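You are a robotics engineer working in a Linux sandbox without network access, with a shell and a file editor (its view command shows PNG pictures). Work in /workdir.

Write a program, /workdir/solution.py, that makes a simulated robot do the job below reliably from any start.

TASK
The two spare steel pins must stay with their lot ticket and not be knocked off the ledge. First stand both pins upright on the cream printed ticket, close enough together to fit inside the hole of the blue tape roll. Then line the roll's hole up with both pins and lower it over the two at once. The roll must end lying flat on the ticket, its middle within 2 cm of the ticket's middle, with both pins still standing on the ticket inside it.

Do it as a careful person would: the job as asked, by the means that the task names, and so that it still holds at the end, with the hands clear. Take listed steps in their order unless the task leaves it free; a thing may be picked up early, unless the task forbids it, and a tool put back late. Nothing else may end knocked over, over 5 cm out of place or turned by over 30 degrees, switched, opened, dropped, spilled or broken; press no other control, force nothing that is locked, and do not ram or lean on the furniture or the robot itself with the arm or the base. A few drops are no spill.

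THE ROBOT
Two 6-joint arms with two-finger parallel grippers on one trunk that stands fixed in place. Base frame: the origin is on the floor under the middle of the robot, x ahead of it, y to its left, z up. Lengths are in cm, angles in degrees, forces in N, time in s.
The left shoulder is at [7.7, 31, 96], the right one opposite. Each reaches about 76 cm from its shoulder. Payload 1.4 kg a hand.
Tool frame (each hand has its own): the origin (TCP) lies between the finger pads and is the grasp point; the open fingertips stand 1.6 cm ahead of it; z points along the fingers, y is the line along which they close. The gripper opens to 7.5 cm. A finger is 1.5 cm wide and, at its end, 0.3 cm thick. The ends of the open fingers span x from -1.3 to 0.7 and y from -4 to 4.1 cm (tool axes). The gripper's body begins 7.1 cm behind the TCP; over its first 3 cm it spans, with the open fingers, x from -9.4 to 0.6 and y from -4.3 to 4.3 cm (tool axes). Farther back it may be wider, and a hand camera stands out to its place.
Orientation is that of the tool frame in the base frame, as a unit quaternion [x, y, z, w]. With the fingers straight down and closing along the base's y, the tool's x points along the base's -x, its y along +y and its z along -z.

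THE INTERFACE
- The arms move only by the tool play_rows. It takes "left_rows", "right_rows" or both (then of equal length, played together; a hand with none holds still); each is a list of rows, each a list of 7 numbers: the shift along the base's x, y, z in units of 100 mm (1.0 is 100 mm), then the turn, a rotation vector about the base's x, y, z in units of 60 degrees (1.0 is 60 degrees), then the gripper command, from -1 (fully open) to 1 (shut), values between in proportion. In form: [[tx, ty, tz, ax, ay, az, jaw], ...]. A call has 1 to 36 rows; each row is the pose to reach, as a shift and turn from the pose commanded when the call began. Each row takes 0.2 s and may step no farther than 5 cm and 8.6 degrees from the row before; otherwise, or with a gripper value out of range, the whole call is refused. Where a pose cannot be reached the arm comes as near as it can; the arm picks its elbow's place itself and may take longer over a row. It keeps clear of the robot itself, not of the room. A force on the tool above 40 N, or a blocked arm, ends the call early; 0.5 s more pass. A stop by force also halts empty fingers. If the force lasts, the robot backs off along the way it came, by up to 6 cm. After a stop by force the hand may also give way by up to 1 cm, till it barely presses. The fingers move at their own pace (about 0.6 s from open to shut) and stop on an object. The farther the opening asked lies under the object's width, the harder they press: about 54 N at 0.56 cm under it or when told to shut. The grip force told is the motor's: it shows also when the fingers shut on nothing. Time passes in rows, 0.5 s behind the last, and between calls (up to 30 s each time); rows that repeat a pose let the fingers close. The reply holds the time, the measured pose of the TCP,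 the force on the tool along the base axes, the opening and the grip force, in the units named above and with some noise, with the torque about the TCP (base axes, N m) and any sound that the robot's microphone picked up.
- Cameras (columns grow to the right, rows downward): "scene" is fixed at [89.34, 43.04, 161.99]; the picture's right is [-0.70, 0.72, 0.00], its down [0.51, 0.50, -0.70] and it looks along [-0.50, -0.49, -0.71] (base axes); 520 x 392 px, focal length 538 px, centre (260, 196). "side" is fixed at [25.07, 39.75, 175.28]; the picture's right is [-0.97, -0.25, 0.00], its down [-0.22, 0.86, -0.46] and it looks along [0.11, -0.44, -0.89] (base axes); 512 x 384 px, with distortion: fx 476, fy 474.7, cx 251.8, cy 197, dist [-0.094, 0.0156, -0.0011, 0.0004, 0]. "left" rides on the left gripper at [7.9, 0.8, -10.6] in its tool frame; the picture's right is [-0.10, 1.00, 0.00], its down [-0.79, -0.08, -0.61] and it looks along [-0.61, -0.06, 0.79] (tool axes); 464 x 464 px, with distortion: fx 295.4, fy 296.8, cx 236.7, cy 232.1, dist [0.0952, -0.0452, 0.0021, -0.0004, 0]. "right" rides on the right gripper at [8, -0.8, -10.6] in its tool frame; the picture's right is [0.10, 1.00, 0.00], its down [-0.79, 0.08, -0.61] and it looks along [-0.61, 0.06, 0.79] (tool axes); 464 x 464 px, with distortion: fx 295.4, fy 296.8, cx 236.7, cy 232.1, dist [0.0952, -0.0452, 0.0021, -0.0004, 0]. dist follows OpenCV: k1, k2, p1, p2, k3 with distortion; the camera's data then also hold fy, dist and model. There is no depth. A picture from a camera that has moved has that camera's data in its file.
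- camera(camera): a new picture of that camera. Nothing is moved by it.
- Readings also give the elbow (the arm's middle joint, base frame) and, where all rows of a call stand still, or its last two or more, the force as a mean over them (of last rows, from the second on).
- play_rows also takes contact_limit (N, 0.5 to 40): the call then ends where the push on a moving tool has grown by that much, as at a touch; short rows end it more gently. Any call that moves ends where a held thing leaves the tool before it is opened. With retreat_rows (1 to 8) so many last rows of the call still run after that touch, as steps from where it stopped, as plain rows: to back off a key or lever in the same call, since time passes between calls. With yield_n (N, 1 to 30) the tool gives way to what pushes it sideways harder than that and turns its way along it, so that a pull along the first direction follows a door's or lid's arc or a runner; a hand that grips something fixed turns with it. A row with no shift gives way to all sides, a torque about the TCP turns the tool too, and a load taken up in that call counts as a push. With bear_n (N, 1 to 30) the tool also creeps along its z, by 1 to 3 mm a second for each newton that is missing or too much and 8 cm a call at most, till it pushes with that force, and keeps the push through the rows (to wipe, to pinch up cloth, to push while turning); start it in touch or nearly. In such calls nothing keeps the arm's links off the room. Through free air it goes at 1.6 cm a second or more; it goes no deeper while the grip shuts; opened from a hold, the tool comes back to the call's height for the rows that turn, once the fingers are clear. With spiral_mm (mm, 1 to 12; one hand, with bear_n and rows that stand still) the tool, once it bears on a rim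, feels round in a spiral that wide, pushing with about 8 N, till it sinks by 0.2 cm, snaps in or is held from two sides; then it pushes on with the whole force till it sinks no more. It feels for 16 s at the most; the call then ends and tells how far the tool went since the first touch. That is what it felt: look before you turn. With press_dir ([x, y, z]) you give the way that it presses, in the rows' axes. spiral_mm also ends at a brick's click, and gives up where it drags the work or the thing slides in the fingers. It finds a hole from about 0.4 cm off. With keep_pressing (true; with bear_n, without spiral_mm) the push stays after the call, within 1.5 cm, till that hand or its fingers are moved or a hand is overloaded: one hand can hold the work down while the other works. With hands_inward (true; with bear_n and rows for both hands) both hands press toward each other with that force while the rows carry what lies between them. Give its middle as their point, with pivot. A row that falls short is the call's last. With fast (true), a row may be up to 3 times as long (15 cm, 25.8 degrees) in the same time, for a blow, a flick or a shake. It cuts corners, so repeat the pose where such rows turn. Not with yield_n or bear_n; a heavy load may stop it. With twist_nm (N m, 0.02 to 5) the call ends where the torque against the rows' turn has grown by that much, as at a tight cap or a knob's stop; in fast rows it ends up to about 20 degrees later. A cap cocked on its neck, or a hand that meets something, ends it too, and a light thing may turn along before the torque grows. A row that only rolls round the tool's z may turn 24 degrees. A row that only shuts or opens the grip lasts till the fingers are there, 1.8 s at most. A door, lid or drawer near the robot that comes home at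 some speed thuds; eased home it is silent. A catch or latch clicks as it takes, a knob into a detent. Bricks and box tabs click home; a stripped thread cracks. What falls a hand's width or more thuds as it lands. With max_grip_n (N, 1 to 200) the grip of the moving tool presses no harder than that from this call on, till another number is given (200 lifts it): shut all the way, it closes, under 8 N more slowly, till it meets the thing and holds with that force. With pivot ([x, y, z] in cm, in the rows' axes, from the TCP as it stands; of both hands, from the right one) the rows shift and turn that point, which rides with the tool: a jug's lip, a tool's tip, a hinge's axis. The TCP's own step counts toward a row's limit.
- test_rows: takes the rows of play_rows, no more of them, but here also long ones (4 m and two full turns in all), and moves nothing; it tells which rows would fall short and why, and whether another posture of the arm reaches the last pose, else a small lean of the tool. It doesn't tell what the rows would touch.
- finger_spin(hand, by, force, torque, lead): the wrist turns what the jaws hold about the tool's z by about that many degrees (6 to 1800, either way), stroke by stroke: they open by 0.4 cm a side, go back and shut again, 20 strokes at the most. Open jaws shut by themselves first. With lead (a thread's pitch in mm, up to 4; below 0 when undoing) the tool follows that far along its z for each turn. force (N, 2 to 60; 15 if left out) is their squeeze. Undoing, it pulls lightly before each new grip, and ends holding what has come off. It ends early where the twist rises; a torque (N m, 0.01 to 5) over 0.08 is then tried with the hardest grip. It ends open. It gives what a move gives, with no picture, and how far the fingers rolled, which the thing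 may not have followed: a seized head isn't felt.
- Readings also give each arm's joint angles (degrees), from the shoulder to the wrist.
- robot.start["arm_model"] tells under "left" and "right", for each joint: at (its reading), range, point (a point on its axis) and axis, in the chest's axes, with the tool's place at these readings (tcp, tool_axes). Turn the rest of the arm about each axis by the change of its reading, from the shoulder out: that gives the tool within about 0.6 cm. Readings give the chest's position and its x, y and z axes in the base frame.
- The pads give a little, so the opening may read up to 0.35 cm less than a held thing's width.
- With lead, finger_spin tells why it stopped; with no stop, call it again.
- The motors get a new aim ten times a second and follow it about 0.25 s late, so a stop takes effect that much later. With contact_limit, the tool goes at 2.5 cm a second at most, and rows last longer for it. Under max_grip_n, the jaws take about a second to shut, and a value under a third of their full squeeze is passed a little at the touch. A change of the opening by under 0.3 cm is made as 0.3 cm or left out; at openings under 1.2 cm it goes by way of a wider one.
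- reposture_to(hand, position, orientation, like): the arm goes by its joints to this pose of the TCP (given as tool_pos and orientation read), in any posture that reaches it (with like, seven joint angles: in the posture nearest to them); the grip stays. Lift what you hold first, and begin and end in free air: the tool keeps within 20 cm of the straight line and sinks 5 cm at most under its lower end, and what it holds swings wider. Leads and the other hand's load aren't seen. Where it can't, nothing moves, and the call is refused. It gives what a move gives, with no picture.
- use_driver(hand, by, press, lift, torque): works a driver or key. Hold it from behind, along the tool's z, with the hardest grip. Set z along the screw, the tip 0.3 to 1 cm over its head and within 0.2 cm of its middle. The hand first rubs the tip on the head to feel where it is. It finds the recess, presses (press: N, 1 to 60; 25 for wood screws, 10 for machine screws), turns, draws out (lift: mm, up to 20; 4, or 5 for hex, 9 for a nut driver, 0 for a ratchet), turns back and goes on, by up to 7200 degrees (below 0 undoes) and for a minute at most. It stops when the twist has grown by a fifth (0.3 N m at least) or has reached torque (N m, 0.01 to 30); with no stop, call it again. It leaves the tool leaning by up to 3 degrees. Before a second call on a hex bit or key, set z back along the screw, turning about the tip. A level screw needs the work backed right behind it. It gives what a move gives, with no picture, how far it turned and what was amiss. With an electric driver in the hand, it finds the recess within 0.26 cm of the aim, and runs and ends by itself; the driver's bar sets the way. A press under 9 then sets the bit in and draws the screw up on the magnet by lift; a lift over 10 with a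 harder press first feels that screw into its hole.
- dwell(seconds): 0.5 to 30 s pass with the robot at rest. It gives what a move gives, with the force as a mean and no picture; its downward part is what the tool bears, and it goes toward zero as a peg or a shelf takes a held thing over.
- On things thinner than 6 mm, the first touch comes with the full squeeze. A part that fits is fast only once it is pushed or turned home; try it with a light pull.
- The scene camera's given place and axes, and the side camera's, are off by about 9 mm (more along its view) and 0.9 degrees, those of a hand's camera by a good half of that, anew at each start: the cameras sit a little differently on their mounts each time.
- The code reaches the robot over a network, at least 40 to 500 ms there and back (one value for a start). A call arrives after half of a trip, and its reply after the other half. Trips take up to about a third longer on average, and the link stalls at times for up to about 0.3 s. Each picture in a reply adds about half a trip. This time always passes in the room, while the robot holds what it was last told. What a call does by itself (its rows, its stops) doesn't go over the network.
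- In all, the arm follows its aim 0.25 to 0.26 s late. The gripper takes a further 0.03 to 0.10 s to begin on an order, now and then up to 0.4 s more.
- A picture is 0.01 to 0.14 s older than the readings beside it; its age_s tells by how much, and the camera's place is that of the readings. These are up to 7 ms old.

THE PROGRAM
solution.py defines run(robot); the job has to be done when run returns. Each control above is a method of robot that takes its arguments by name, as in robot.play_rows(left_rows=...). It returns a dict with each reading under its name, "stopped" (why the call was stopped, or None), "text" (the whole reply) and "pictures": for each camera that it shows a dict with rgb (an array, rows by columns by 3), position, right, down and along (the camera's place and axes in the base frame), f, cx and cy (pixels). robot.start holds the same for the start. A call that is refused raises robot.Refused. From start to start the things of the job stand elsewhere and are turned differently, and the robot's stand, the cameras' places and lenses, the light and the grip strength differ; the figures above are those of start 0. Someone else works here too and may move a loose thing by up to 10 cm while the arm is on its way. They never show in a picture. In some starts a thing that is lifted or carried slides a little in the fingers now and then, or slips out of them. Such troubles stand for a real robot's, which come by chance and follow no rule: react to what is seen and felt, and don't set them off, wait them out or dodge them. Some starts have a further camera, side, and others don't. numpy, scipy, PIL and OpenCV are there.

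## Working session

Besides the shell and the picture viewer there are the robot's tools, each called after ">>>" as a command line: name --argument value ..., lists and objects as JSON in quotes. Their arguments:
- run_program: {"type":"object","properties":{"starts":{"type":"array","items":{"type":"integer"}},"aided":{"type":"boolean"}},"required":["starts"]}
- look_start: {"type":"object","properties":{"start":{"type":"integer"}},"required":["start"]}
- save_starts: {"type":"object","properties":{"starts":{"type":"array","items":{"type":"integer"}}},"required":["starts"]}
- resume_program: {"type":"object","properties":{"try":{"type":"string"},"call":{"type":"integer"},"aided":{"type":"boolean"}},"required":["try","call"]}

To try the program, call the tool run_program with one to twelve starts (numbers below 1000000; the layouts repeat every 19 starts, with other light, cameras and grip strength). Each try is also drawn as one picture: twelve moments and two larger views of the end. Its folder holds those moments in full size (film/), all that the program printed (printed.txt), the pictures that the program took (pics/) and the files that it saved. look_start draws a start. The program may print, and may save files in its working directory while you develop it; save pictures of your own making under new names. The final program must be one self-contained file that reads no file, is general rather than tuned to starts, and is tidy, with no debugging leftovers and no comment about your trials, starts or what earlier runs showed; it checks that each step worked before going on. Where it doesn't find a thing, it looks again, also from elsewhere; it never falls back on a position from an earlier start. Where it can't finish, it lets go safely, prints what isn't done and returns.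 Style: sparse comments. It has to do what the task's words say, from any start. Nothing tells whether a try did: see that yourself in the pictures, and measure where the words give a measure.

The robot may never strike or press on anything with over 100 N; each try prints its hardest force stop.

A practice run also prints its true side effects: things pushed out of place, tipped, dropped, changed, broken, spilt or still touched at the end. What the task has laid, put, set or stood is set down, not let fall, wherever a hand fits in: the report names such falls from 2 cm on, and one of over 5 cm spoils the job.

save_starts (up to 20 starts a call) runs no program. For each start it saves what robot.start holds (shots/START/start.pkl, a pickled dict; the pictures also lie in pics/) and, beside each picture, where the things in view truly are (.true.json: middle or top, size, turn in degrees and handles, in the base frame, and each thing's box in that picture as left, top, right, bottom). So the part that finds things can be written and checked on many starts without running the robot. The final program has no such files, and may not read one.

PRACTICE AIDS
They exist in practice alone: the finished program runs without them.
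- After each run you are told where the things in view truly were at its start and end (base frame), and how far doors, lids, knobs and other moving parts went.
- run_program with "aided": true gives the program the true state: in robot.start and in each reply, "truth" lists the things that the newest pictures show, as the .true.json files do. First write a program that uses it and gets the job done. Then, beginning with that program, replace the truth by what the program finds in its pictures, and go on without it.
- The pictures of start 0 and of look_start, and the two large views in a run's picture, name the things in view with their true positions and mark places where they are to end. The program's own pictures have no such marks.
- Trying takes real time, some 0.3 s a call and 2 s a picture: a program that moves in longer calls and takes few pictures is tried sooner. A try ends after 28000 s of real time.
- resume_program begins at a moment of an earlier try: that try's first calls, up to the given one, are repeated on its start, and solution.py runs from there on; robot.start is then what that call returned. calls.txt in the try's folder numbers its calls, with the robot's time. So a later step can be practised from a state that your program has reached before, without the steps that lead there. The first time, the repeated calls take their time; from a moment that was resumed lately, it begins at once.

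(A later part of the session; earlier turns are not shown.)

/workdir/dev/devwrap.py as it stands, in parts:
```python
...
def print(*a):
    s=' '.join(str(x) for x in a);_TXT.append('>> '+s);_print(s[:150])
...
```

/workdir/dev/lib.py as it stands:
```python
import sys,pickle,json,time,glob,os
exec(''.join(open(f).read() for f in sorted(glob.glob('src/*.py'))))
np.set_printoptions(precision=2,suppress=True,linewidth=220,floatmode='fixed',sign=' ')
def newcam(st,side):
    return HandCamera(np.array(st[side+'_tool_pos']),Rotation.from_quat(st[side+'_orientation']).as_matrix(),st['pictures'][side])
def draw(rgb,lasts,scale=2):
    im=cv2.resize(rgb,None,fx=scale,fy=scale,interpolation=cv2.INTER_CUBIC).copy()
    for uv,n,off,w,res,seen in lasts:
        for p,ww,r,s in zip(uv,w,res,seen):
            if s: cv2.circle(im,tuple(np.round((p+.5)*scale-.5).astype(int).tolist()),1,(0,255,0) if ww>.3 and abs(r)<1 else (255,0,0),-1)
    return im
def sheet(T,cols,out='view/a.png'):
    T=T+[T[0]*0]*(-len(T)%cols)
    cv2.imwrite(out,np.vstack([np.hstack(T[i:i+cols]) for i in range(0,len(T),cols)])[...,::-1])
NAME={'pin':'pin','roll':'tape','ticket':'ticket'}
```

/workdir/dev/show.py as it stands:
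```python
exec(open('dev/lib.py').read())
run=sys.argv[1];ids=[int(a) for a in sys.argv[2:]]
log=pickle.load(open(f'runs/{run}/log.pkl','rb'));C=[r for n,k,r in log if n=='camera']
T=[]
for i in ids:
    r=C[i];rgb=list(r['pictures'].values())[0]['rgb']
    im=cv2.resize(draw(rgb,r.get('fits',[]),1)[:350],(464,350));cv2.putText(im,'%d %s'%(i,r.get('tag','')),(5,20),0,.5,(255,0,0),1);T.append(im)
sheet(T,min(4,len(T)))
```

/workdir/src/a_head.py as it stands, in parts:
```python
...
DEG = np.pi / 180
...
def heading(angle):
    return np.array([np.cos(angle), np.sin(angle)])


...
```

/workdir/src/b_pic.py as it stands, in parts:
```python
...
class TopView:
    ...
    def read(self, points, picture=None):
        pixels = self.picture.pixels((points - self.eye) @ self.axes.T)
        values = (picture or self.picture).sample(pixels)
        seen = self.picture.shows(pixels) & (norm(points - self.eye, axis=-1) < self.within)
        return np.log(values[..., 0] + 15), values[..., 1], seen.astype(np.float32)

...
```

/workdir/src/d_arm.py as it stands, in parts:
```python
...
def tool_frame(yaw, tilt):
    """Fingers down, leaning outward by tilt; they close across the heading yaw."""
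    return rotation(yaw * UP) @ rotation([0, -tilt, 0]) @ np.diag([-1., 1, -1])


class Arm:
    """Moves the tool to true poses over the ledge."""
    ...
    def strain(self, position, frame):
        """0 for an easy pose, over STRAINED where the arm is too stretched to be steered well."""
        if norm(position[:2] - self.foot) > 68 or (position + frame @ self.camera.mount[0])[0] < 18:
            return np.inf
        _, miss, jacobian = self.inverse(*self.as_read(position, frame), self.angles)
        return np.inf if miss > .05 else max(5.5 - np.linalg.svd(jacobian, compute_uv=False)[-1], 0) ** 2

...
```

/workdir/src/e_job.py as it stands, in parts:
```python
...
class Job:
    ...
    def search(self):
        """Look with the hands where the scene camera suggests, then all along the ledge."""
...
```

>>> run_program --starts '[38,39,40,41,42,43,44,45,46,47,48,49]'

```text
start 38: the program ran to its end; ended at 216 s after 108 calls; force stops 0; side effects: none; picture: runs/013_start38/film.png
truly, at the start (base frame, cm): spare jack pin middle [43.1, 14.2, 77.7], turned 0.0 degrees; lot ticket middle [48.2, 2.7, 75.5], turned 26.0 degrees; spare jack pin middle [45.5, -11.9, 77.7], turned 63.0 degrees; masking tape middle [60.9, -18.9, 76.7], turned 70.0 degrees
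truly, at the end (base frame, cm): spare jack pin middle [49.6, 3.3, 77.8], turned -7.0 degrees; lot ticket middle [48.2, 2.7, 75.5], turned 26.0 degrees; spare jack pin middle [46.5, 1.9, 77.8], turned 77.0 degrees; masking tape middle [47.5, 2.4, 76.8], turned 82.0 degrees
pin [43.14 14.25] by left tilt 22 side 0 take -23/4.4 put -31/4.4 spot None
pin [ 45.62 -11.56] by right tilt 22 side 0 take 25/4.4 put 39/4.4 spot None
roll [ 61.19 -18.69] by right tilt 28 side 1 take 12/4.6 put 23/3.6 spot None
Done.
cpu 49

start 39: the program ran to its end; ended at 270 s after 130 calls; force stops 0; side effects: none; picture: runs/013_start39/film.png
truly, at the start (base frame, cm): spare jack pin middle [41.1, 31.1, 77.7], turned 89.0 degrees; lot ticket middle [52.9, 25.7, 75.5], turned -165.0 degrees; spare jack pin middle [49.1, -3.9, 77.7], turned -19.0 degrees; masking tape middle [57.3, -19.9, 76.7], turned -48.0 degrees
truly, at the end (base frame, cm): spare jack pin middle [54.5, 25.4, 77.8], turned 81.0 degrees; lot ticket middle [52.9, 25.7, 75.5], turned -165.0 degrees; spare jack pin middle [51.7, 26.0, 77.8], turned 11.0 degrees; masking tape middle [53.1, 25.9, 76.8], turned -16.0 degrees
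pin [41.20 31.02] by left tilt 22 side 0 take 2/4.4 put -5/4.4 spot None
pin [49.22 -3.85] by left tilt 28 side 0 take -38/4.4 put -5/4.4 spot None
roll [ 57.50 -19.49] by right tilt 22 side 1 take 12/4.6 put 38/4.6 spot [45.  0.]
roll [45.17 -0.81] by left tilt 22 side 1 take -38/4.6 put -20/3.6 spot None
Setback: the roll is not where it was
roll [50.20  5.37] by left tilt 22 side 1 take -29/4.6 put -20/3.6 spot None
Done.
cpu 60

start 40: the program ran to its end; ended at 216 s after 114 calls; force stops 0; side effects: none; picture: runs/013_start40/film.png
truly, at the start (base frame, cm): spare jack pin middle [50.8, 10.9, 77.7], turned -91.0 degrees; lot ticket middle [58.1, -4.1, 75.5], turned 53.0 degrees; spare jack pin middle [46.5, -19.3, 77.7], turned -131.0 degrees; masking tape middle [40.2, -29.5, 76.7], turned 93.0 degrees
truly, at the end (base frame, cm): spare jack pin middle [59.5, -3.3, 77.8], turned -107.0 degrees; lot ticket middle [58.1, -4.1, 75.5], turned 53.0 degrees; spare jack pin middle [56.8, -4.8, 77.8], turned -122.0 degrees; masking tape middle [58.1, -4.0, 76.8], turned 132.0 degrees
pin [50.52 11.57] by right tilt 39 side 0 take 43/4.4 put 27/4.4 spot None
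pin [ 46.74 -19.14] by right tilt 28 side 0 take 15/4.4 put 26/4.4 spot None
roll [ 40.40 -29.53] by right tilt 28 side 1 take 1/4.6 put 42/3.0 spot None
Done.
cpu 51

start 41: the program ran to its end; ended at 209 s after 125 calls; force stops 0; side effects: none; picture: runs/013_start41/film.png
truly, at the start (base frame, cm): spare jack pin middle [37.1, 11.9, 77.7], turned 93.0 degrees; lot ticket middle [53.9, 1.7, 75.5], turned -34.0 degrees; spare jack pin middle [37.5, -17.8, 77.7], turned -180.0 degrees; masking tape middle [57.1, -24.6, 76.7], turned 123.0 degrees
truly, at the end (base frame, cm): spare jack pin middle [54.8, 2.9, 77.8], turned 73.0 degrees; lot ticket middle [53.9, 1.7, 75.5], turned -34.0 degrees; spare jack pin middle [53.1, 0.7, 77.8], turned -168.0 degrees; masking tape middle [54.2, 1.8, 76.8], turned 156.0 degrees
pin [36.84 12.14] by right tilt 33 side 0 take 54/4.4 put 34/4.4 spot None
pin [ 37.56 -17.88] by right tilt 28 side 0 take 21/4.4 put 33/4.4 spot None
roll [ 57.30 -24.89] by right tilt 28 side 1 take 6/4.6 put 49/3.6 spot None
Setback: the roll is not where it was
roll [ 58.21 -19.00] by right tilt 28 side 1 take 12/4.6 put 49/3.6 spot None
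Done.
cpu 55

start 42: the program ran to its end; ended at 250 s after 109 calls; force stops 0; side effects: none; picture: runs/013_start42/film.png
truly, at the start (base frame, cm): spare jack pin middle [41.5, 5.3, 77.7], turned -169.0 degrees; lot ticket middle [53.5, 10.9, 75.5], turned 20.0 degrees; spare jack pin middle [38.0, -16.6, 77.7], turned 112.0 degrees; masking tape middle [56.2, -10.3, 76.7], turned -80.0 degrees
truly, at the end (base frame, cm): spare jack pin middle [54.2, 12.2, 77.8], turned -155.0 degrees; lot ticket middle [53.5, 10.9, 75.5], turned 21.0 degrees; spare jack pin middle [52.9, 9.6, 77.8], turned 144.0 degrees; masking tape middle [53.8, 10.9, 76.8], turned -52.0 degrees
pin [41.22  4.47] by left tilt 22 side 0 take -36/4.4 put -21/4.4 spot None
pin [ 37.33 -17.94] by left tilt 28 side 0 take -57/4.4 put -24/2.0 spot None
roll [ 56.42 -10.67] by right tilt 39 side 1 take 21/4.6 put 55/3.6 spot None
Done.
cpu 55

start 43: the program ran to its end; ended at 349 s after 204 calls; force stops 0; side effects: none; picture: runs/013_start43/film.png
truly, at the start (base frame, cm): spare jack pin middle [37.8, 11.7, 77.7], turned -114.0 degrees; lot ticket middle [57.5, 9.8, 75.5], turned 71.0 degrees; spare jack pin middle [38.9, -13.9, 77.7], turned -110.0 degrees; masking tape middle [51.2, -27.0, 76.7], turned -147.0 degrees
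truly, at the end (base frame, cm): spare jack pin middle [60.8, 10.3, 77.8], turned -99.0 degrees; lot ticket middle [59.6, 9.4, 75.5], turned 67.0 degrees; spare jack pin middle [58.6, 8.3, 77.8], turned -88.0 degrees; masking tape middle [59.6, 9.3, 76.8], turned -78.0 degrees
pin [37.75 10.88] by left tilt 28 side 0 take -31/4.4 put -20/4.4 spot None
Setback: the pin is sliding out of the fingers
pin [55.05 10.55] by left tilt 28 side 0 take -22/4.4 put -20/4.4 spot None
pin [ 38.53 -15.55] by left tilt 28 side 0 take -54/4.4 put -38/2.0 spot None
Setback: the pin is sliding out of the fingers
pin [44.51 -8.94] by left tilt 28 side 0 take -45/4.4 put -38/2.0 spot None
roll [ 51.36 -26.92] by right tilt 22 side 1 take 4/4.6 put 38/4.6 spot [45.  0.]
roll [45.12 -2.04] by left tilt 28 side 1 take -39/4.6 put 8/3.0 spot None
Setback: the roll is not where it was
roll [45.28  3.75] by left tilt 28 side 1 take -34/4.6 put 8/3.0 spot None
Done.
cpu 80

start 44: the program ran to its end; ended at 226 s after 103 calls; force stops 0; side effects: spare pin tipped; picture: runs/013_start44/film.png
truly, at the start (base frame, cm): spare jack pin middle [48.9, 27.4, 77.7], turned 23.0 degrees; lot ticket middle [52.5, 13.5, 75.5], turned -141.0 degrees; spare jack pin middle [40.4, -8.9, 77.7], turned 89.0 degrees; masking tape middle [51.2, -13.3, 76.7], turned -119.0 degrees
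truly, at the end (base frame, cm): spare jack pin middle [54.9, 25.7, 76.3], turned 167.0 degrees; lot ticket middle [52.5, 13.5, 75.5], turned -141.0 degrees; spare jack pin middle [40.4, -8.9, 77.7], turned 89.0 degrees; masking tape middle [51.2, -13.3, 76.7], turned -119.0 degrees
pin [49.17 26.99] by left tilt 22 side 0 take -4/4.4 put -20/4.4 spot None
Setback: stopped in row 5 (left hand): the held thing left the tool; the commanded pose is now the measured one
Setback: the pin is not where it was
Not done: not found: pin
cpu 64

start 45: the program ran to its end; ended at 339 s after 185 calls; force stops 0; side effects: none; picture: runs/013_start45/film.png
truly, at the start (base frame, cm): spare jack pin middle [42.1, 0.3, 77.7], turned -62.0 degrees; lot ticket middle [53.3, 2.4, 75.5], turned -35.0 degrees; spare jack pin middle [42.5, -17.0, 77.7], turned -138.0 degrees; masking tape middle [38.8, -35.8, 76.7], turned 19.0 degrees
truly, at the end (base frame, cm): spare jack pin middle [54.4, 3.8, 77.8], turned -51.0 degrees; lot ticket middle [53.3, 2.4, 75.5], turned -35.0 degrees; spare jack pin middle [52.5, 1.4, 77.8], turned -123.0 degrees; masking tape middle [53.4, 2.6, 76.8], turned 115.0 degrees
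pin [41.76 -0.04] by left tilt 28 side 0 take -40/4.4 put -29/4.4 spot None
pin [ 42.53 -16.69] by right tilt 28 side 0 take 20/4.4 put 35/4.4 spot None
roll [ 38.91 -35.98] by right tilt 28 side 1 take -10/4.6 put 50/3.6 spot None
Setback: the pins are not in view
roll [54.02 -7.60] by right tilt 28 side 1 take 25/4.6 put 50/3.6 spot None
Setback: the pins are not in view
roll [53.86 -7.73] by right tilt 28 side 1 take 55/4.6 put 50/3.6 spot None
Setback: the pins are not in view
roll [53.98 -7.58] by right tilt 28 side 1 take 10/3.6 put 35/3.6 spot None
Done.
cpu 74

start 46: the program ran to its end; ended at 200 s after 112 calls; force stops 0; side effects: none; picture: runs/013_start46/film.png
truly, at the start (base frame, cm): spare jack pin middle [38.4, 8.4, 77.7], turned -40.0 degrees; lot ticket middle [50.0, 13.0, 75.5], turned -82.0 degrees; spare jack pin middle [48.8, -10.3, 77.7], turned -113.0 degrees; masking tape middle [39.7, -21.7, 76.7], turned 153.0 degrees
truly, at the end (base frame, cm): spare jack pin middle [51.4, 12.3, 77.8], turned -27.0 degrees; lot ticket middle [50.0, 13.0, 75.5], turned -82.0 degrees; spare jack pin middle [48.8, 13.7, 77.8], turned -90.0 degrees; masking tape middle [50.2, 13.0, 76.8], turned 168.0 degrees
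pin [38.13  8.05] by left tilt 22 side 0 take -34/4.4 put -21/4.4 spot None
pin [ 48.89 -10.83] by left tilt 33 side 0 take -44/4.4 put -21/4.4 spot None
roll [ 39.56 -22.17] by left tilt 39 side 1 take -42/4.6 put -21/3.6 spot None
Done.
cpu 52

start 47: the program ran to its end; ended at 256 s after 138 calls; force stops 0; side effects: none; picture: runs/013_start47/film.png
truly, at the start (base frame, cm): spare jack pin middle [34.1, 10.9, 77.7], turned -49.0 degrees; lot ticket middle [51.0, 16.2, 75.5], turned 80.0 degrees; spare jack pin middle [38.0, 0.6, 77.7], turned -114.0 degrees; masking tape middle [46.1, -21.8, 76.7], turned -1.0 degrees
truly, at the end (base frame, cm): spare jack pin middle [52.6, 15.9, 77.8], turned -32.0 degrees; lot ticket middle [51.0, 16.2, 75.5], turned 80.0 degrees; spare jack pin middle [49.7, 16.4, 77.8], turned -89.0 degrees; masking tape middle [51.2, 16.2, 76.8], turned 55.0 degrees
pin [34.24 11.69] by left tilt 22 side 0 take -33/4.4 put -16/4.4 spot None
pin [38.16  1.30] by left tilt 22 side 0 take -42/4.4 put -17/4.4 spot None
roll [ 46.25 -21.63] by right tilt 22 side 1 take 12/4.6 put 38/4.6 spot [40.5 -3. ]
roll [40.88 -2.64] by left tilt 22 side 1 take -43/4.6 put -17/3.6 spot None
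Setback: the roll is not where it was
roll [ 41.57 -11.34] by left tilt 28 side 1 take -49/4.6 put -16/3.6 spot None
Done.
cpu 61

start 48: the program ran to its end; ended at 212 s after 113 calls; force stops 0; side effects: none; picture: runs/013_start48/film.png
truly, at the start (base frame, cm): spare jack pin middle [55.5, 14.7, 77.7], turned -128.0 degrees; lot ticket middle [55.3, 2.4, 75.5], turned 5.0 degrees; spare jack pin middle [42.4, -17.1, 77.7], turned -175.0 degrees; masking tape middle [61.6, -14.7, 76.7], turned -37.0 degrees
truly, at the end (base frame, cm): spare jack pin middle [56.8, 2.9, 77.8], turned -138.0 degrees; lot ticket middle [55.3, 2.4, 75.5], turned 5.0 degrees; spare jack pin middle [53.8, 1.9, 77.8], turned -162.0 degrees; masking tape middle [55.2, 2.5, 76.8], turned -25.0 degrees
pin [55.62 13.71] by left tilt 28 side 0 take -18/4.4 put -29/4.4 spot None
pin [ 42.36 -16.79] by right tilt 28 side 0 take 20/4.4 put 33/4.4 spot None
roll [ 61.88 -14.80] by right tilt 33 side 1 take 15/4.6 put 33/3.0 spot None
Done.
cpu 52

start 49: the program ran to its end; ended at 342 s after 153 calls; force stops 0; side effects: none; picture: runs/013_start49/film.png
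truly, at the start (base frame, cm): spare jack pin middle [41.5, 15.0, 77.7], turned 144.0 degrees; lot ticket middle [50.9, 13.1, 75.5], turned -61.0 degrees; spare jack pin middle [52.5, 0.0, 77.7], turned -154.0 degrees; masking tape middle [45.5, -16.8, 76.7], turned -170.0 degrees
truly, at the end (base frame, cm): spare jack pin middle [52.2, 12.5, 77.8], turned 146.0 degrees; lot ticket middle [50.9, 13.1, 75.5], turned -61.0 degrees; spare jack pin middle [49.3, 13.7, 77.8], turned -142.0 degrees; masking tape middle [50.8, 13.1, 76.8], turned -154.0 degrees
pin [41.19 15.07] by left tilt 22 side 0 take -23/4.4 put -20/4.4 spot None
pin [52.57  0.31] by left tilt 28 side 0 take -33/4.4 put -21/4.4 spot None
roll [ 45.70 -16.34] by left tilt 39 side 1 take -49/4.6 put -20/3.6 spot None
Done.
cpu 76
```

```bash
cd /workdir; head -40 runs/013_start44/trace.txt | cut -c1-220; echo; grep -v '^     call' runs/013_start43/trace.txt | cut -c1-220 | head -50
```

```text
     call 1 l n7 [29.82 37.92 96.49] f[ 3.60  1.60 -0.10] w7.50 
     call 2 r n12 [ 29.96 -37.99  96.45] f[-2.10  1.20 -2.80] w7.50 
     call 4 l n14 [50.25 14.06 86.56] f[-6.80  3.40 -0.30] w7.50 
#1 l search/look_at   tcp[50.24 14.01 10.75] st[75.87  2.28  3.07] t[52.70 12.33]q1.00/1.00
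     call 6 l n14 [29.87 37.98 96.88] f[4.00 0.10 1.40] w7.50 
     call 7 r n13 [ 48.61 -14.06  86.56] f[-6.40 -3.70 -0.20] w7.50 
#2 r search/look_at   tcp[ 48.65 -14.10  11.11] st[75.42 -1.76  3.11] r[ 51.30 -12.66]q0.79/1.00 p[40.53 -8.10]q0.81/1.00
     call 9 r n13 [ 29.91 -37.87  96.56] f[3.20 0.00 1.00] w7.50 
     call 10 l n10 [46.62 27.46 86.89] f[-5.00  1.10  0.40] w7.50 
#3 l search/look_at   tcp[46.66 27.43 11.14] st[75.80  0.61  4.00] t[52.77 13.00]q0.95/0.72 p[49.17 26.99]q0.91/1.00
>> pin [49.17 26.99] by left tilt 22 side 0 take -4/4.4 put -20/4.4 spot None
     call 12 l n2 [46.62 27.47 86.86] f[ 0.60  0.60 -0.10] w4.38 
     call 13 l n5 [48.46 27.08 82.77] f[ 4.20 -0.10 -1.40] w4.38 
#4 l step/pick        tcp[48.45 27.06  6.46] st[76.37  0.58  4.30] t[52.87 12.93]q1.00/0.64 p[49.15 26.97]q0.93/1.00
     call 15 l n7 [48.62 27.05 79.90] f[0.10 0.80 1.20] w4.38 
#5 l step/pick        tcp[48.62 27.03  3.70] st[76.27  0.68  4.20] t[52.79 12.99]q1.00/0.59 p[49.06 27.01]q0.85/1.00
     call 17 l n3 [48.36 27.10 79.50] f[ 1.60  0.40 -0.20] w4.38 
     call 18 l n3 [48.26 27.02 79.60] f[-1.50 -0.10 -1.60] w4.38 
     call 19 l n3 [48.75 26.98 79.93] f[ 3.20  1.00 -1.60] w4.38 
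     call 20 l n3 [48.56 27.03 79.84] f[ 4.30 -0.90 -1.50] w4.38 
     call 21 l n2 [48.51 27.06 79.82] f[ 1.50 -0.60 -0.70] w0.92 
     call 22 l n5 [48.62 26.99 81.71] f[ 0.10 -0.30 -2.90] w0.92 
#6 l step/pick        tcp[48.62 26.95  5.49] st[76.29  0.77  4.34] held[49.20 26.93  1.97] lean0.5 q0.87 t[52.98 12.90]q1.00/0.62
     call 24 l n11 [49.95 23.63 81.66] f[ 0.40  0.90 -0.50] w0.00 stopped in row 5 (left hand): the held thing left the tool; the commanded pose is now the measured one
>> Setback: stopped in row 5 (left hand): the held thing left the tool; the commanded pose is now the measured one
     call 25 l n4 [49.93 23.65 83.48] f[ 1.10 -0.10 -2.30] w0.00 
     call 26 l n2 [49.97 23.63 83.61] f[ 1.40  0.50 -1.80] w7.48 
     call 27 l n5 [48.49 23.87 87.24] f[-4.30  1.00 -0.30] w7.48 
#7 l step/look_at     tcp[48.48 23.81 11.35] st[75.94  0.88  4.24] t[52.69 12.86]q1.00/0.90
     call 29 l n9 [48.59 22.91 90.70] f[ 0.40 -0.40 -2.20] w7.48 
#8 l step/look_at     tcp[48.61 22.91 14.72] st[76.04  1.08  4.21] t[52.79 13.15]q0.99/0.91
>> Setback: the pin is not where it was
     call 31 l n11 [29.87 37.93 97.02] f[4.00 0.40 2.00] w7.48 
     call 33 l n7 [38.87 30.34 86.97] f[-4.20  0.20 -1.80] w7.48 
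#10 l search/look_at   tcp[38.88 30.30 11.04] st[75.97 -0.30  4.03] t[52.88 12.99]q1.00/0.58
     call 35 l n3 [38.29 30.01 91.04] f[-1.20  1.30 -2.20] w7.48 
#11 l search/look_at   tcp[38.29 29.98 15.08] st[75.98 -0.30  4.28] t[52.80 12.88]q1.00/0.60
     call 37 l n9 [38.55 11.00 90.84] f[-2.80  2.40 -1.20] w7.48 
#12 l search/look_at   tcp[38.51 10.96 14.90] st[76.02  2.88  3.03] t[52.28 11.89]q1.00/0.84 p[ 40.09 -10.39]q0.97/1.00
     call 39 l n12 [29.99 37.98 96.98] f[-1.10 -1.10 -3.00] w7.48 

#1 l search/look_at   tcp[52.30 12.22 10.27] st[76.29  1.66  2.40] t[57.75  9.13]q1.00/1.00
#2 r search/look_at   tcp[ 48.72 -26.78  11.27] st[75.31 -0.56  2.34] r[ 51.35 -26.88]q0.80/0.99
#3 r search/look_at   tcp[ 36.88 -14.34  10.87] st[75.38 -1.53  1.35] r[ 51.15 -26.65]q0.86/0.59 p[ 39.13 -13.17]q0.81/1.00
#4 l search/look_at   tcp[36.50 13.56 11.32] st[75.87  2.18  2.78] p[37.75 10.88]q0.80/1.00
>> pin [37.75 10.88] by left tilt 28 side 0 take -31/4.4 put -20/4.4 spot None
#5 l step/pick        tcp[36.94 11.29  6.96] st[76.25  3.23  2.16] p[37.70 10.59]q0.85/1.00
#6 l step/pick        tcp[36.91 11.00  3.42] st[76.23  3.34  2.20] p[37.72 10.69]q0.86/1.00
#7 l step/pick        tcp[37.40 10.95  5.48] st[76.23  3.34  2.20] held[38.04 10.58  1.99] lean1.5 q0.80
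#8 l stand_on_ticket/carry tcp[46.29 10.76  4.87] st[76.23  3.34  2.20] held[46.84 10.51  1.38] lean0.4 q0.81
#9 l stand_on_ticket/carry tcp[54.98 10.43  4.80] st[76.44  2.63  2.25] held[55.18 10.33 -0.06] lean0.6 q0.91 t[59.84  8.99]q0.97/0.84
>> Setback: the pin is sliding out of the fingers
#10 l step/look_at     tcp[51.80 11.60 11.87] st[76.15  2.28  3.18] p[55.05 10.55]q0.81/1.00
>> pin [55.05 10.55] by left tilt 28 side 0 take -22/4.4 put -20/4.4 spot None
#11 l step/pick        tcp[54.39 10.89  6.40] st[76.62  2.77  2.38] t[59.84  8.87]q0.92/0.96 p[55.14 10.47]q0.86/1.00
#12 l step/pick        tcp[54.59 10.65  7.46] st[76.56  2.66  2.25] t[59.87  8.95]q0.93/1.00 p[55.18 10.53]q0.85/1.00
#13 l step/pick        tcp[54.30 10.74  3.42] st[76.40  2.81  2.52] t[59.85  8.99]q0.87/0.85 p[55.14 10.56]q0.87/1.00
#14 l step/pick        tcp[54.51 10.97  5.09] st[76.63  2.86  2.50] held[55.38 10.63  1.62] lean2.0 q0.88 t[59.93  9.01]q0.97/0.89
#15 l stand_on_ticket/carry tcp[56.96 10.52  5.23] st[76.49  2.75  2.54] held[57.76 10.24  1.69] lean0.6 q0.87 t[59.88  8.96]q0.97/0.92
#16 l stand_on_ticket/carry tcp[60.07 10.50  5.11] st[76.49  2.43  2.62] held[60.87 10.23  1.61] lean0.2 q0.88 t[59.92  8.72]q1.00/0.92
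#17 l stand_on_ticket/hover tcp[60.10 10.19  4.26] st[76.50  2.37  2.65] held[60.88  9.92  0.75] lean0.5 q0.83 t[59.86  8.47]q1.00/0.92
#18 l stand_on_ticket/hover tcp[59.75  9.96  3.55] st[76.61  2.52  2.89] held[60.50  9.74  0.02] lean1.8 q0.91 t[59.83  8.44]q0.99/0.95
#19 l stand_on_ticket/hover tcp[59.85  9.88  4.45] st[76.62  2.66  2.96] held[60.73  9.58  0.94] lean0.7 q0.87 t[59.80  8.53]q0.97/0.92
#20 l check_ticket/look_at tcp[54.28  7.88 11.09] st[76.52  2.55  2.95] t[59.80  8.72]q0.98/1.00 p[60.78  9.67]q0.91/1.00
#21 l step/look_at     tcp[ 36.92 -10.17  11.41] st[76.09  3.82  1.30] r[ 51.52 -28.02]q0.99/1.00 p[ 38.53 -15.55]q0.95/1.00
>> pin [ 38.53 -15.55] by left tilt 28 side 0 take -54/4.4 put -38/2.0 spot None
#22 l step/pick        tcp[ 38.06 -15.05   6.38] st[76.65  4.13  0.71] r[ 51.16 -28.32]q0.95/0.68 p[ 38.16 -15.73]q0.93/1.00
#23 l step/pick        tcp[ 37.59 -15.06   6.81] st[76.74  4.20  0.71] r[ 51.21 -28.28]q0.97/0.68 p[ 38.20 -15.69]q0.94/1.00
#24 l step/pick        tcp[ 37.74 -15.30   3.91] st[76.74  4.29  0.59] p[ 38.15 -15.52]q0.89/1.00
#25 l step/pick        tcp[ 37.79 -15.00   3.42] st[76.79  4.32  0.61] p[ 38.37 -15.44]q0.87/1.00
#26 l step/pick        tcp[ 38.00 -14.96   4.99] st[76.79  4.32  0.61] held[ 38.40 -15.51   1.37] lean0.6 q0.94
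#27 l stand_on_ticket/carry tcp[43.81 -8.24  4.88] st[76.79  4.32  0.61] held[44.20 -8.66  0.05] lean0.6 q0.89
>> Setback: the pin is sliding out of the fingers
#28 l step/look_at     tcp[41.76 -6.14 11.67] st[76.21  3.48  1.14] r[ 51.98 -27.98]q0.99/0.71 p[44.51 -8.94]q0.92/1.00
>> pin [44.51 -8.94] by left tilt 28 side 0 take -45/4.4 put -38/2.0 spot None
#29 l step/pick        tcp[43.89 -8.43  6.21] st[76.62  3.58  1.03] p[44.33 -9.18]q0.88/1.00
#30 l step/pick        tcp[43.87 -8.64  6.96] st[76.66  3.75  1.10] p[44.29 -9.15]q0.87/1.00
#31 l step/pick        tcp[43.79 -8.76  4.01] st[76.59  3.83  1.18] p[44.15 -9.16]q0.88/1.00
#32 l step/pick        tcp[43.74 -8.75  3.70] st[76.60  3.92  1.24] p[44.14 -9.17]q0.89/1.00
#33 l step/pick        tcp[43.56 -8.64  4.90] st[76.60  3.92  1.24] held[43.78 -8.85  1.09] lean1.2 q0.87
#34 l stand_on_ticket/carry tcp[49.52 -2.05  5.56] st[76.57  4.25  1.91] held[49.78 -2.29  1.76] lean0.3 q0.88 t[59.22  8.78]q1.00/0.37
#35 l stand_on_ticket/carry tcp[55.18  4.89  5.21] st[76.53  2.78  2.04] held[55.37  4.62  1.22] lean1.7 q0.92 t[59.47  8.76]q0.92/0.68 p[60.46  9.75]q0.92/1.00
#36 l stand_on_ticket/carry tcp[58.07  7.67  5.52] st[76.49  2.40  2.11] held[58.26  7.49  1.51] lean0.6 q0.94 t[59.67  8.73]q0.97/0.93 p[60.69  9.72]q0.86/1.00
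#37 l stand_on_ticket/hover tcp[58.38  7.76  4.95] st[76.53  2.32  2.18] held[58.60  7.62  0.95] lean0.3 q0.90 t[59.64  8.59]q0.97/0.95 p[60.67  9.59]q0.84/1.00
#38 l check_ticket/look_at tcp[54.11  7.87 11.01] st[76.47  2.52  2.97] t[59.75  8.75]q0.97/1.00 p[60.74  9.71]q0.92/1.00 p[58.71  7.68]q0.84/1.00
#39 r step/look_at     tcp[ 49.83 -28.13  10.96] st[75.38 -0.87  2.46] r[ 51.36 -26.92]q0.97/1.00
>> roll [ 51.36 -26.92] by right tilt 22 side 1 take 4/4.6 put 38/4.6 spot [45.  0.]
#40 r step/pick        tcp[ 50.34 -22.33   6.66] st[75.71 -1.32  2.22] r[ 51.41 -26.75]q0.85/0.97
#41 r step/pick        tcp[ 50.55 -22.21   2.41] st[75.63 -1.45  2.06] r[ 51.39 -26.71]q0.96/0.88
#42 r step/pick        tcp[ 50.24 -22.10   3.37] st[75.63 -1.45  2.06] held[ 51.14 -26.69   1.10] lean0.7 q0.98
#43 r step/carry       tcp[ 47.15 -13.73   3.51] st[75.63 -1.45  2.06] held[ 49.06 -18.01   1.24] lean0.2 q0.94
```

```bash
cd /workdir; grep -v '^     call' runs/013_start45/trace.txt | cut -c1-220 | tail -45
```

```text
#19 r stand_on_ticket/hover tcp[52.08  1.55  4.53] st[76.06 -0.78  1.42] held[52.74  2.00  0.92] lean0.3 q0.78 t[53.38  2.91]q0.98/0.93
#20 r check_ticket/look_at tcp[47.88  2.36 11.29] st[76.00 -0.58  0.65] t[53.31  2.96]q0.96/1.00 p[54.27  4.43]q0.88/1.00 p[52.51  1.97]q0.94/1.00
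#21 r step/look_at     tcp[ 36.78 -35.51  11.45] st[75.50  0.23  1.28] r[ 38.91 -35.98]q0.99/1.00
>> roll [ 38.91 -35.98] by right tilt 28 side 1 take -10/4.6 put 50/3.6 spot None
#22 r step/pick        tcp[ 39.08 -31.36   6.99] st[75.75  0.70  1.05] r[ 39.05 -35.80]q0.99/0.96
#23 r step/pick        tcp[ 38.93 -31.07   2.00] st[75.75  0.67  1.00] r[ 39.02 -35.82]q0.98/0.81
#24 r step/pick        tcp[ 39.19 -31.10   3.97] st[75.75  0.67  1.00] held[ 38.85 -35.73   1.59] lean0.2 q0.99
#25 r lower_over_pins/carry tcp[ 41.84 -23.32   3.71] st[75.75  0.67  1.00] held[ 42.98 -27.83   1.33] lean0.6 q0.99
#26 r lower_over_pins/carry tcp[ 44.65 -16.11   3.71] st[75.75  0.67  1.00] held[ 47.16 -20.03   1.34] lean0.3 q0.99
#27 r lower_over_pins/carry tcp[47.81 -9.32  3.67] st[75.75  0.67  1.00] held[ 51.41 -12.28   1.31] lean0.4 q0.96
#28 r lower_over_pins/carry tcp[48.78 -7.23  3.76] st[75.75  0.67  1.00] held[52.65 -9.81  1.38] lean0.4 q0.95
#29 r lower_over_pins/carry tcp[50.42 -4.62  3.78] st[75.75  0.67  1.00] held[54.27 -7.20  1.40] lean0.3 q0.96
#30 r lower_over_pins/hover tcp[50.46 -4.67  7.96] st[75.96 -1.15  1.73] held[54.30 -7.33  5.65] lean2.2 q0.96 t[53.31  3.05]q0.98/0.52 p[52.58  2.03]q0.84/0.62
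>> Setback: the pins are not in view
#31 r step/look_at     tcp[50.82 -8.93 11.25] st[75.77 -0.78  1.76] t[53.20  2.60]q0.94/0.73 p[54.23  3.99]q0.95/0.57 p[52.46  1.56]q0.87/1.00 r[54.02 -7.60]q0.99/1.00
>> roll [54.02 -7.60] by right tilt 28 side 1 take 25/4.6 put 50/3.6 spot None
#32 r step/pick        tcp[51.20 -3.67  6.65] st[75.98 -0.71  1.83] t[53.23  2.92]q0.94/0.74 p[54.23  4.32]q0.87/0.54 p[52.49  1.88]q0.87/1.00 r[54.10 -7.28]q0.99/0.97
#33 r step/pick        tcp[51.49 -3.33  2.45] st[75.93 -0.69  1.59] t[53.25  2.94]q0.97/0.65 p[52.51  1.92]q0.78/0.37 r[54.11 -7.25]q0.96/0.82
#34 r step/pick        tcp[51.26 -3.45  3.10] st[76.10 -0.44  2.01] held[53.56 -7.45  0.65] lean1.5 q0.97 t[53.28  2.94]q0.95/0.64 p[54.25  4.31]q0.79/0.44 p[52.51  1.88]q0.82/0.91
#35 r lower_over_pins/carry tcp[50.35 -4.77  3.78] st[76.10 -0.44  2.01] held[54.15 -7.41  1.34] lean0.2 q0.98
#36 r lower_over_pins/hover tcp[50.45 -4.64  8.24] st[76.06 -0.97  1.82] held[54.28 -7.29  5.85] lean0.5 q0.97 t[53.35  2.92]q0.96/0.54 p[52.59  1.89]q0.76/0.70
>> Setback: the pins are not in view
#37 r step/look_at     tcp[50.59 -9.04 11.37] st[75.73 -0.78  1.86] t[53.18  2.61]q0.94/0.72 p[54.21  3.99]q0.94/0.59 p[52.45  1.57]q0.85/1.00 r[53.86 -7.73]q1.00/1.00
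>> roll [53.86 -7.73] by right tilt 28 side 1 take 55/4.6 put 50/3.6 spot None
#38 r step/pick        tcp[49.65 -5.62  6.81] st[75.95 -1.23  2.23] t[53.15  3.08]q1.00/0.59 p[54.18  4.44]q0.86/0.50 p[52.45  2.05]q0.88/1.00 r[53.93 -7.21]q0.96/0.97
#39 r step/pick        tcp[49.67 -4.99  2.37] st[75.89 -1.14  2.00] p[52.47  2.09]q0.74/0.88 r[53.94 -7.17]q0.99/0.80
#40 r step/pick        tcp[49.38 -5.12  3.39] st[75.89 -1.14  2.00] held[53.35 -7.43  1.27] lean1.1 q0.96
#41 r lower_over_pins/carry tcp[50.69 -4.59  3.98] st[75.90 -1.15  2.03] held[54.45 -7.24  1.90] lean0.6 q0.96 p[52.57  2.09]q0.82/0.38
#42 r lower_over_pins/hover tcp[50.52 -4.45  7.87] st[75.94 -1.29  2.08] held[54.27 -7.10  5.76] lean0.5 q0.95 t[53.26  3.14]q0.96/0.55 p[52.55  2.11]q0.77/0.68
>> Setback: the pins are not in view
#43 r step/look_at     tcp[50.81 -8.81 11.35] st[75.77 -0.77  1.82] t[53.17  2.61]q0.94/0.73 p[54.21  4.00]q0.93/0.57 p[52.45  1.57]q0.87/1.00 r[53.98 -7.58]q0.98/1.00
>> roll [53.98 -7.58] by right tilt 28 side 1 take 10/3.6 put 35/3.6 spot None
#44 r step/pick        tcp[52.28 -3.11  6.86] st[75.91 -0.55  1.50] t[53.21  2.86]q0.88/0.82 p[54.20  4.29]q0.89/0.66 p[52.46  1.83]q0.86/1.00 r[54.03 -7.35]q0.99/0.99
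#45 r step/pick        tcp[52.43 -2.94  2.28] st[75.92 -0.55  1.38] t[53.22  2.86]q0.93/0.49 p[54.20  4.30]q0.80/0.62 p[52.46  1.85]q0.79/0.90 r[54.03 -7.33]q0.98/0.82
#46 r step/pick        tcp[52.15 -3.13  3.07] st[76.02 -0.68  1.40] held[53.42 -7.63  1.11] lean1.6 q0.98 t[53.31  2.88]q0.86/0.55 p[54.31  4.33]q0.78/0.68 p[52.58  1.85]q0.80/1.00
#47 r lower_over_pins/carry tcp[51.10 -3.88  3.59] st[76.04 -0.83  1.67] held[54.13 -7.39  1.53] lean0.7 q0.96 t[53.42  2.74]q0.92/0.58
#48 r lower_over_pins/hover tcp[51.35 -3.98  7.77] st[76.09 -0.64  1.59] held[54.43 -7.48  5.77] lean0.4 q0.95 t[53.43  2.70]q0.95/0.68 p[54.41  4.10]q0.89/0.45 p[52.65  1.66]q0.81/1.00
#49 r lower_over_pins/hover tcp[50.51  6.52  7.77] st[76.10 -0.55  1.32] held[53.57  3.01  5.75] lean0.1 q0.95 t[53.47  3.11]q1.00/0.58 p[52.70  2.09]q0.88/0.50
#50 r lower_over_pins/hover tcp[50.49  6.88  4.69] st[76.16 -0.69  1.39] held[53.54  3.35  2.72] lean0.7 q0.96 t[53.48  3.08]q1.00/0.50
#51 r lower_over_pins/hover tcp[50.37  6.76  4.82] st[76.16 -0.73  1.39] held[53.42  3.26  2.80] lean0.5 q0.96 t[53.69  2.89]q0.98/0.48
#52 r lower_over_pins/hover tcp[50.81  6.55  5.12] st[76.18 -0.78  1.42] held[53.86  3.04  3.11] lean0.1 q0.95 t[53.69  2.84]q1.00/0.50
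#53 r lower_over_pins/hover tcp[50.92  6.76  3.22] st[76.13 -0.86  1.09] held[54.00  3.26  1.23] lean0.4 q0.97 t[53.63  2.84]q0.84/0.42
#54 r lower_over_pins/hover tcp[50.77  6.64  2.83] st[76.14 -0.91  1.05] held[53.84  3.14  0.81] lean0.3 q0.96 t[53.69  2.86]q0.85/0.39
#55 r check_ticket/look_at tcp[48.13  2.26 11.09] st[75.96 -0.62  1.32] t[53.47  2.71]q0.81/0.30 p[54.42  4.18]q0.87/0.61 p[52.66  1.72]q0.86/0.68 r[53.55  2.93]q0.98/1.00
>> Done.
```

```bash
cd /workdir; python dev/show.py 013_start45 30 36 42 48; cp view/a.png view/b.png; python dev/show.py 013_start44 6 7 8 12
```

```text
(no output)
```

View /workdir/view/b.png

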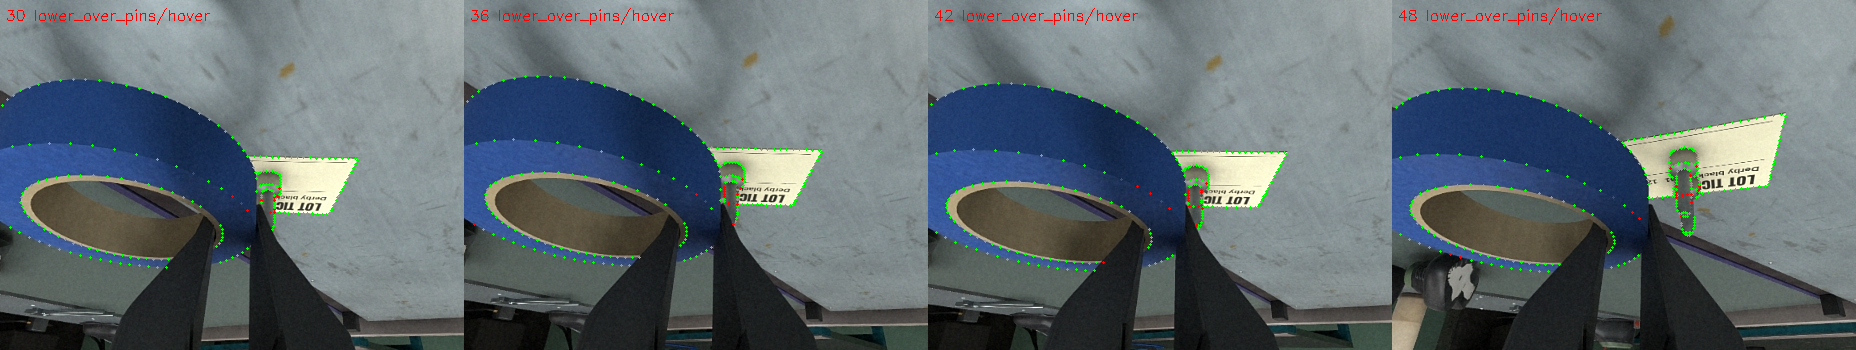

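View /workdir/view/a.png

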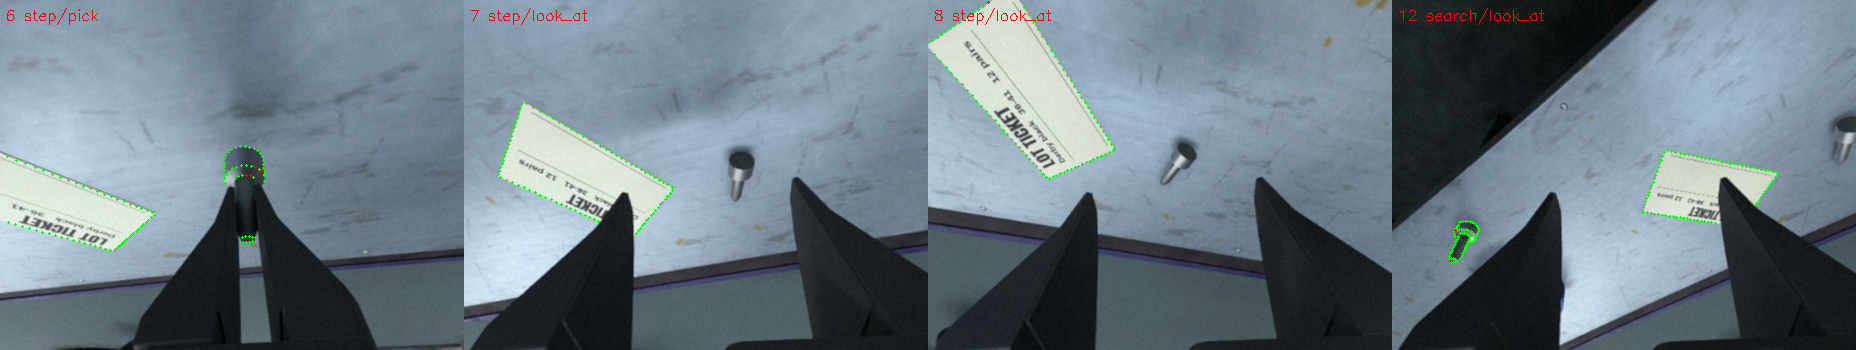

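```bash
cd /workdir; cat > dev/tmp.py <<'E'
exec(open('dev/lib.py').read())
class R: pass
r=R();r.start=pickle.load(open('shots/0/start.pkl','rb'))
a=Arm(r,'left');print(np.degrees(a.limits).T,a.foot)
for tilt,z in ((-35,1.8),(-28,1.8),(-20,1.8),(10,1.8),(25,1.8),(50,3.5),(55,3.5)):
    print('tilt',tilt)
    for b in (-.5,):
      for d in (28,32,36,40,44,48,52,56,60):
        xy=a.foot+d*heading(b)
        print('  ',d,' '.join('%4.0f'%min(a.strain(np.r_[xy,z],tool_frame(b+s*DEG,tilt*DEG)),99) for s in range(-120,121,15)))
E
python dev/tmp.py
cat > dev/slides.py <<'E'
import re,glob,numpy as np
for f in sorted(glob.glob('runs/01[0-9]_*/trace.txt')+glob.glob('runs/0[2-9][0-9]_*/trace.txt')):
    last=None
    for l in open(f):
        if 'left the tool' in l and l.startswith('>>'): print(f[5:-10],'slip-out')
        m=re.search(r'^#(\d+).*tcp\[(.*?)\].*held\[(.*?)\]',l)
        if not m:
            if l.startswith('#'): last=None
            continue
        t=np.array(m[2].split(),float);h=np.array(m[3].split(),float);d=t[2]-h[2];r=np.hypot(*(t-h)[:2])
        if last is not None and abs(d-last)>.5: print(f[5:-10],m[1],'roll' if r>3 else 'pin','slid %.2f foot %.2f'%(d-last,h[2]))
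        last=d
E
python dev/slides.py
```

```text
[[-146.00  -86.00    4.00  -86.00    4.00 -116.00]
 [ 171.00  116.00  173.00   86.00  176.00  116.00]] [  6.02  29.99]
tilt -35
   28    0    0    0    0    0    0    0    0    0    0    0    0    0    0    0    0    0
   32    0    0    0    0    0    0    0    0    0    0    0    0    0    0    0    0    0
   36    0    0    0    0    0    0   99   99   99   99   99    0    0    0    0    0    0
   40    0    0    0    0    2   99   99   99   99   99   99   99    2    0    0    0    0
   44    0    0    0    4   99   99   99   99   99   99   99   99   99    4    0    0    0
   48    0    0    3   99   99   99   99   99   99   99   99   99   99   99    3    0    0
   52    0    2   99   99   99   99   99   99   99   99   99   99   99   99   99    2    0
   56    1   99   99   99   99   99   99   99   99   99   99   99   99   99   99   99    1
   60   13   99   99   99   99   99   99   99   99   99   99   99   99   99   99   99   14
tilt -28
   28    0    0    0    0    0    0    0    0    0    0    0    0    0    0    0    0    0
   32    0    0    0    0    0    0    0    0    0    0    0    0    0    0    0    0    0
   36    0    0    0    0    0    0    0    1   99    1    0    0    0    0    0    0    0
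   40    0    0    0    0    0    4   99   99   99   99   99    4    0    0    0    0    0
   44    0    0    0    1   99   99   99   99   99   99   99   99   99    1    0    0    0
   48    0    0    2   99   99   99   99   99   99   99   99   99   99   99    2    0    0
   52    0    2   99   99   99   99   99   99   99   99   99   99   99   99   99    2    0
   56    1   99   99   99   99   99   99   99   99   99   99   99   99   99   99   99    1
   60   99   99   99   99   99   99   99   99   99   99   99   99   99   99   99   99   99
tilt -20
   28    0    0    0    0    0    0    0    0    0    0    0    0    0    0    0    0    0
   32    0    0    0    0    0    0    0    0    0    0    0    0    0    0    0    0    0
   36    0    0    0    0    0    0    0    0    0    0    0    0    0    0    0    0    0
   40    0    0    0    0    0    0    2    5   99    5    2    0    0    0    0    0    0
   44    0    0    0    0    3   99   99   99   99   99   99   99    3    0    0    0    0
   48    0    0    1    9   99   99   99   99   99   99   99   99   99    9    1    0    0
   52    0    2   21   99   99   99   99   99   99   99   99   99   99   99   21    2    0
   56    3   99   99   99   99   99   99   99   99   99   99   99   99   99   99   99    3
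   60   99   99   99   99   99   99   99   99   99   99   99   99   99   99   99   99   99
tilt 10
   28   99    0    0    0    0    0    0    0    0    0    0    0    0    0    0    0   99
   32   99    0    0    0    0    0    0    0    0    0    0    0    0    0    0    0   99
   36   99    0    0    0    0    0    0    0    0    0    0    0    0    0    0    0   99
   40   99    0    0    0    0    0    0    0    0    0    0    0    0    0    0    0   99
   44   99    0    0    0    0    0    0    0    0    0    0    0    0    0    0    0   99
   48   99    0    0    0    0    0    0    0    0    0    0    0    0    0    0    0   99
   52   99    7    7    7    8    8    8    8    8    8    8    8    8    7    7    7   99
   56   99   99   99   99   99   99   99   99   99   99   99   99   99   99   99   99   99
   60   99   99   99   99   99   99   99   99   99   99   99   99   99   99   99   99   99
tilt 25
   28   99    0    0    0    0    0    0    0    0    0    0    0    0    0    0    0   99
   32   99    0    0    0    0    0    0    0    0    0    0    0    0    0    0    0   99
   36   99    0    0    0    0    0    0    0    0    0    0    0    0    0    0    0   99
   40   99    0    0    0    0    0    0    0    0    0    0    0    0    0    0    0   99
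   44   99    0    0    0    0    0    0    0    0    0    0    0    0    0    0    0   99
   48   99    2    0    0    0    0    0    0    0    0    0    0    0    0    0    2   99
   52   99   99    9    3    1    0    0    0    0    0    0    0    1    3    9   99   99
   56   99   99   99   99   16    6    3    1    1    1    3    6   17   99   99   99   99
   60   99   99   99   99   99   99   99   99   99   99   99   99   99   99   99   99   99
tilt 50
   28   99   99   99    0    0    0    0    0    0   99   99   99    0    0   99   99   99
   32   99   99    0    0    0    0    0    0    0    0    0    0    0    0    0   99   99
   36   99   99    0    0    0    0    0    0    0    0    0    0    0    0    0   99   99
   40   99   99    0    0    0    0    0    0    0    0    0    0    0    0    0   99   99
   44   99   99    0    0    0    0    0    0    0    0    0    0    0    0    0   99   99
   48   99   99    4    0    0    0    0    0    0    0    0    0    0    0    4   99   99
   52   99   99   99    3    0    0    0    0    0    0    0    0    0    3   99   99   99
   56   99   99   99   99    1    0    0    0    0    0    0    0    1   99   99   99   99
   60   99   99   99   99   13    1    0    0    0    0    0    1   13   99   99   99   99
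tilt 55
   28   99   99   99    0    0    0    0    2   99   99   99   99    0    0   99   99   99
   32   99   99   99    0    0    0    0    0    0    0    0    0    0    0   99   99   99
   36   99   99   99    0    0    0    0    0    0    0    0    0    0    0   99   99   99
   40   99   99    0    0    0    0    0    0    0    0    0    0    0    0    0   99   99
   44   99   99    1    0    0    0    0    0    0    0    0    0    0    0    1   99   99
   48   99   99    6    1    0    0    0    0    0    0    0    0    0    1    6   99   99
   52   99   99   99    4    0    0    0    0    0    0    0    0    0    4   99   99   99
   56   99   99   99   30    1    0    0    0    0    0    0    0    1   30   99   99   99
   60   99   99   99   99    8    0    0    0    0    0    0    0    8   99   99   99   99
010_start10 10 pin slid 0.70 foot 0.78
010_start12 58 roll slid 1.44 foot -0.09
010_start13 27 roll slid 1.50 foot 0.14
010_start5 8 pin slid 1.33 foot 0.12
011_start19 9 pin slid 1.28 foot 0.10
011_start19 slip-out
011_start20 27 roll slid 1.32 foot 0.11
011_start20 36 roll slid 1.57 foot 0.01
011_start25 30 roll slid 1.72 foot 0.07
011_start35 16 pin slid 1.23 foot 0.17
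011_start35 35 roll slid 1.47 foot 0.00
013_start43 9 pin slid 1.37 foot -0.06
013_start43 27 pin slid 1.21 foot 0.05
013_start44 slip-out
```

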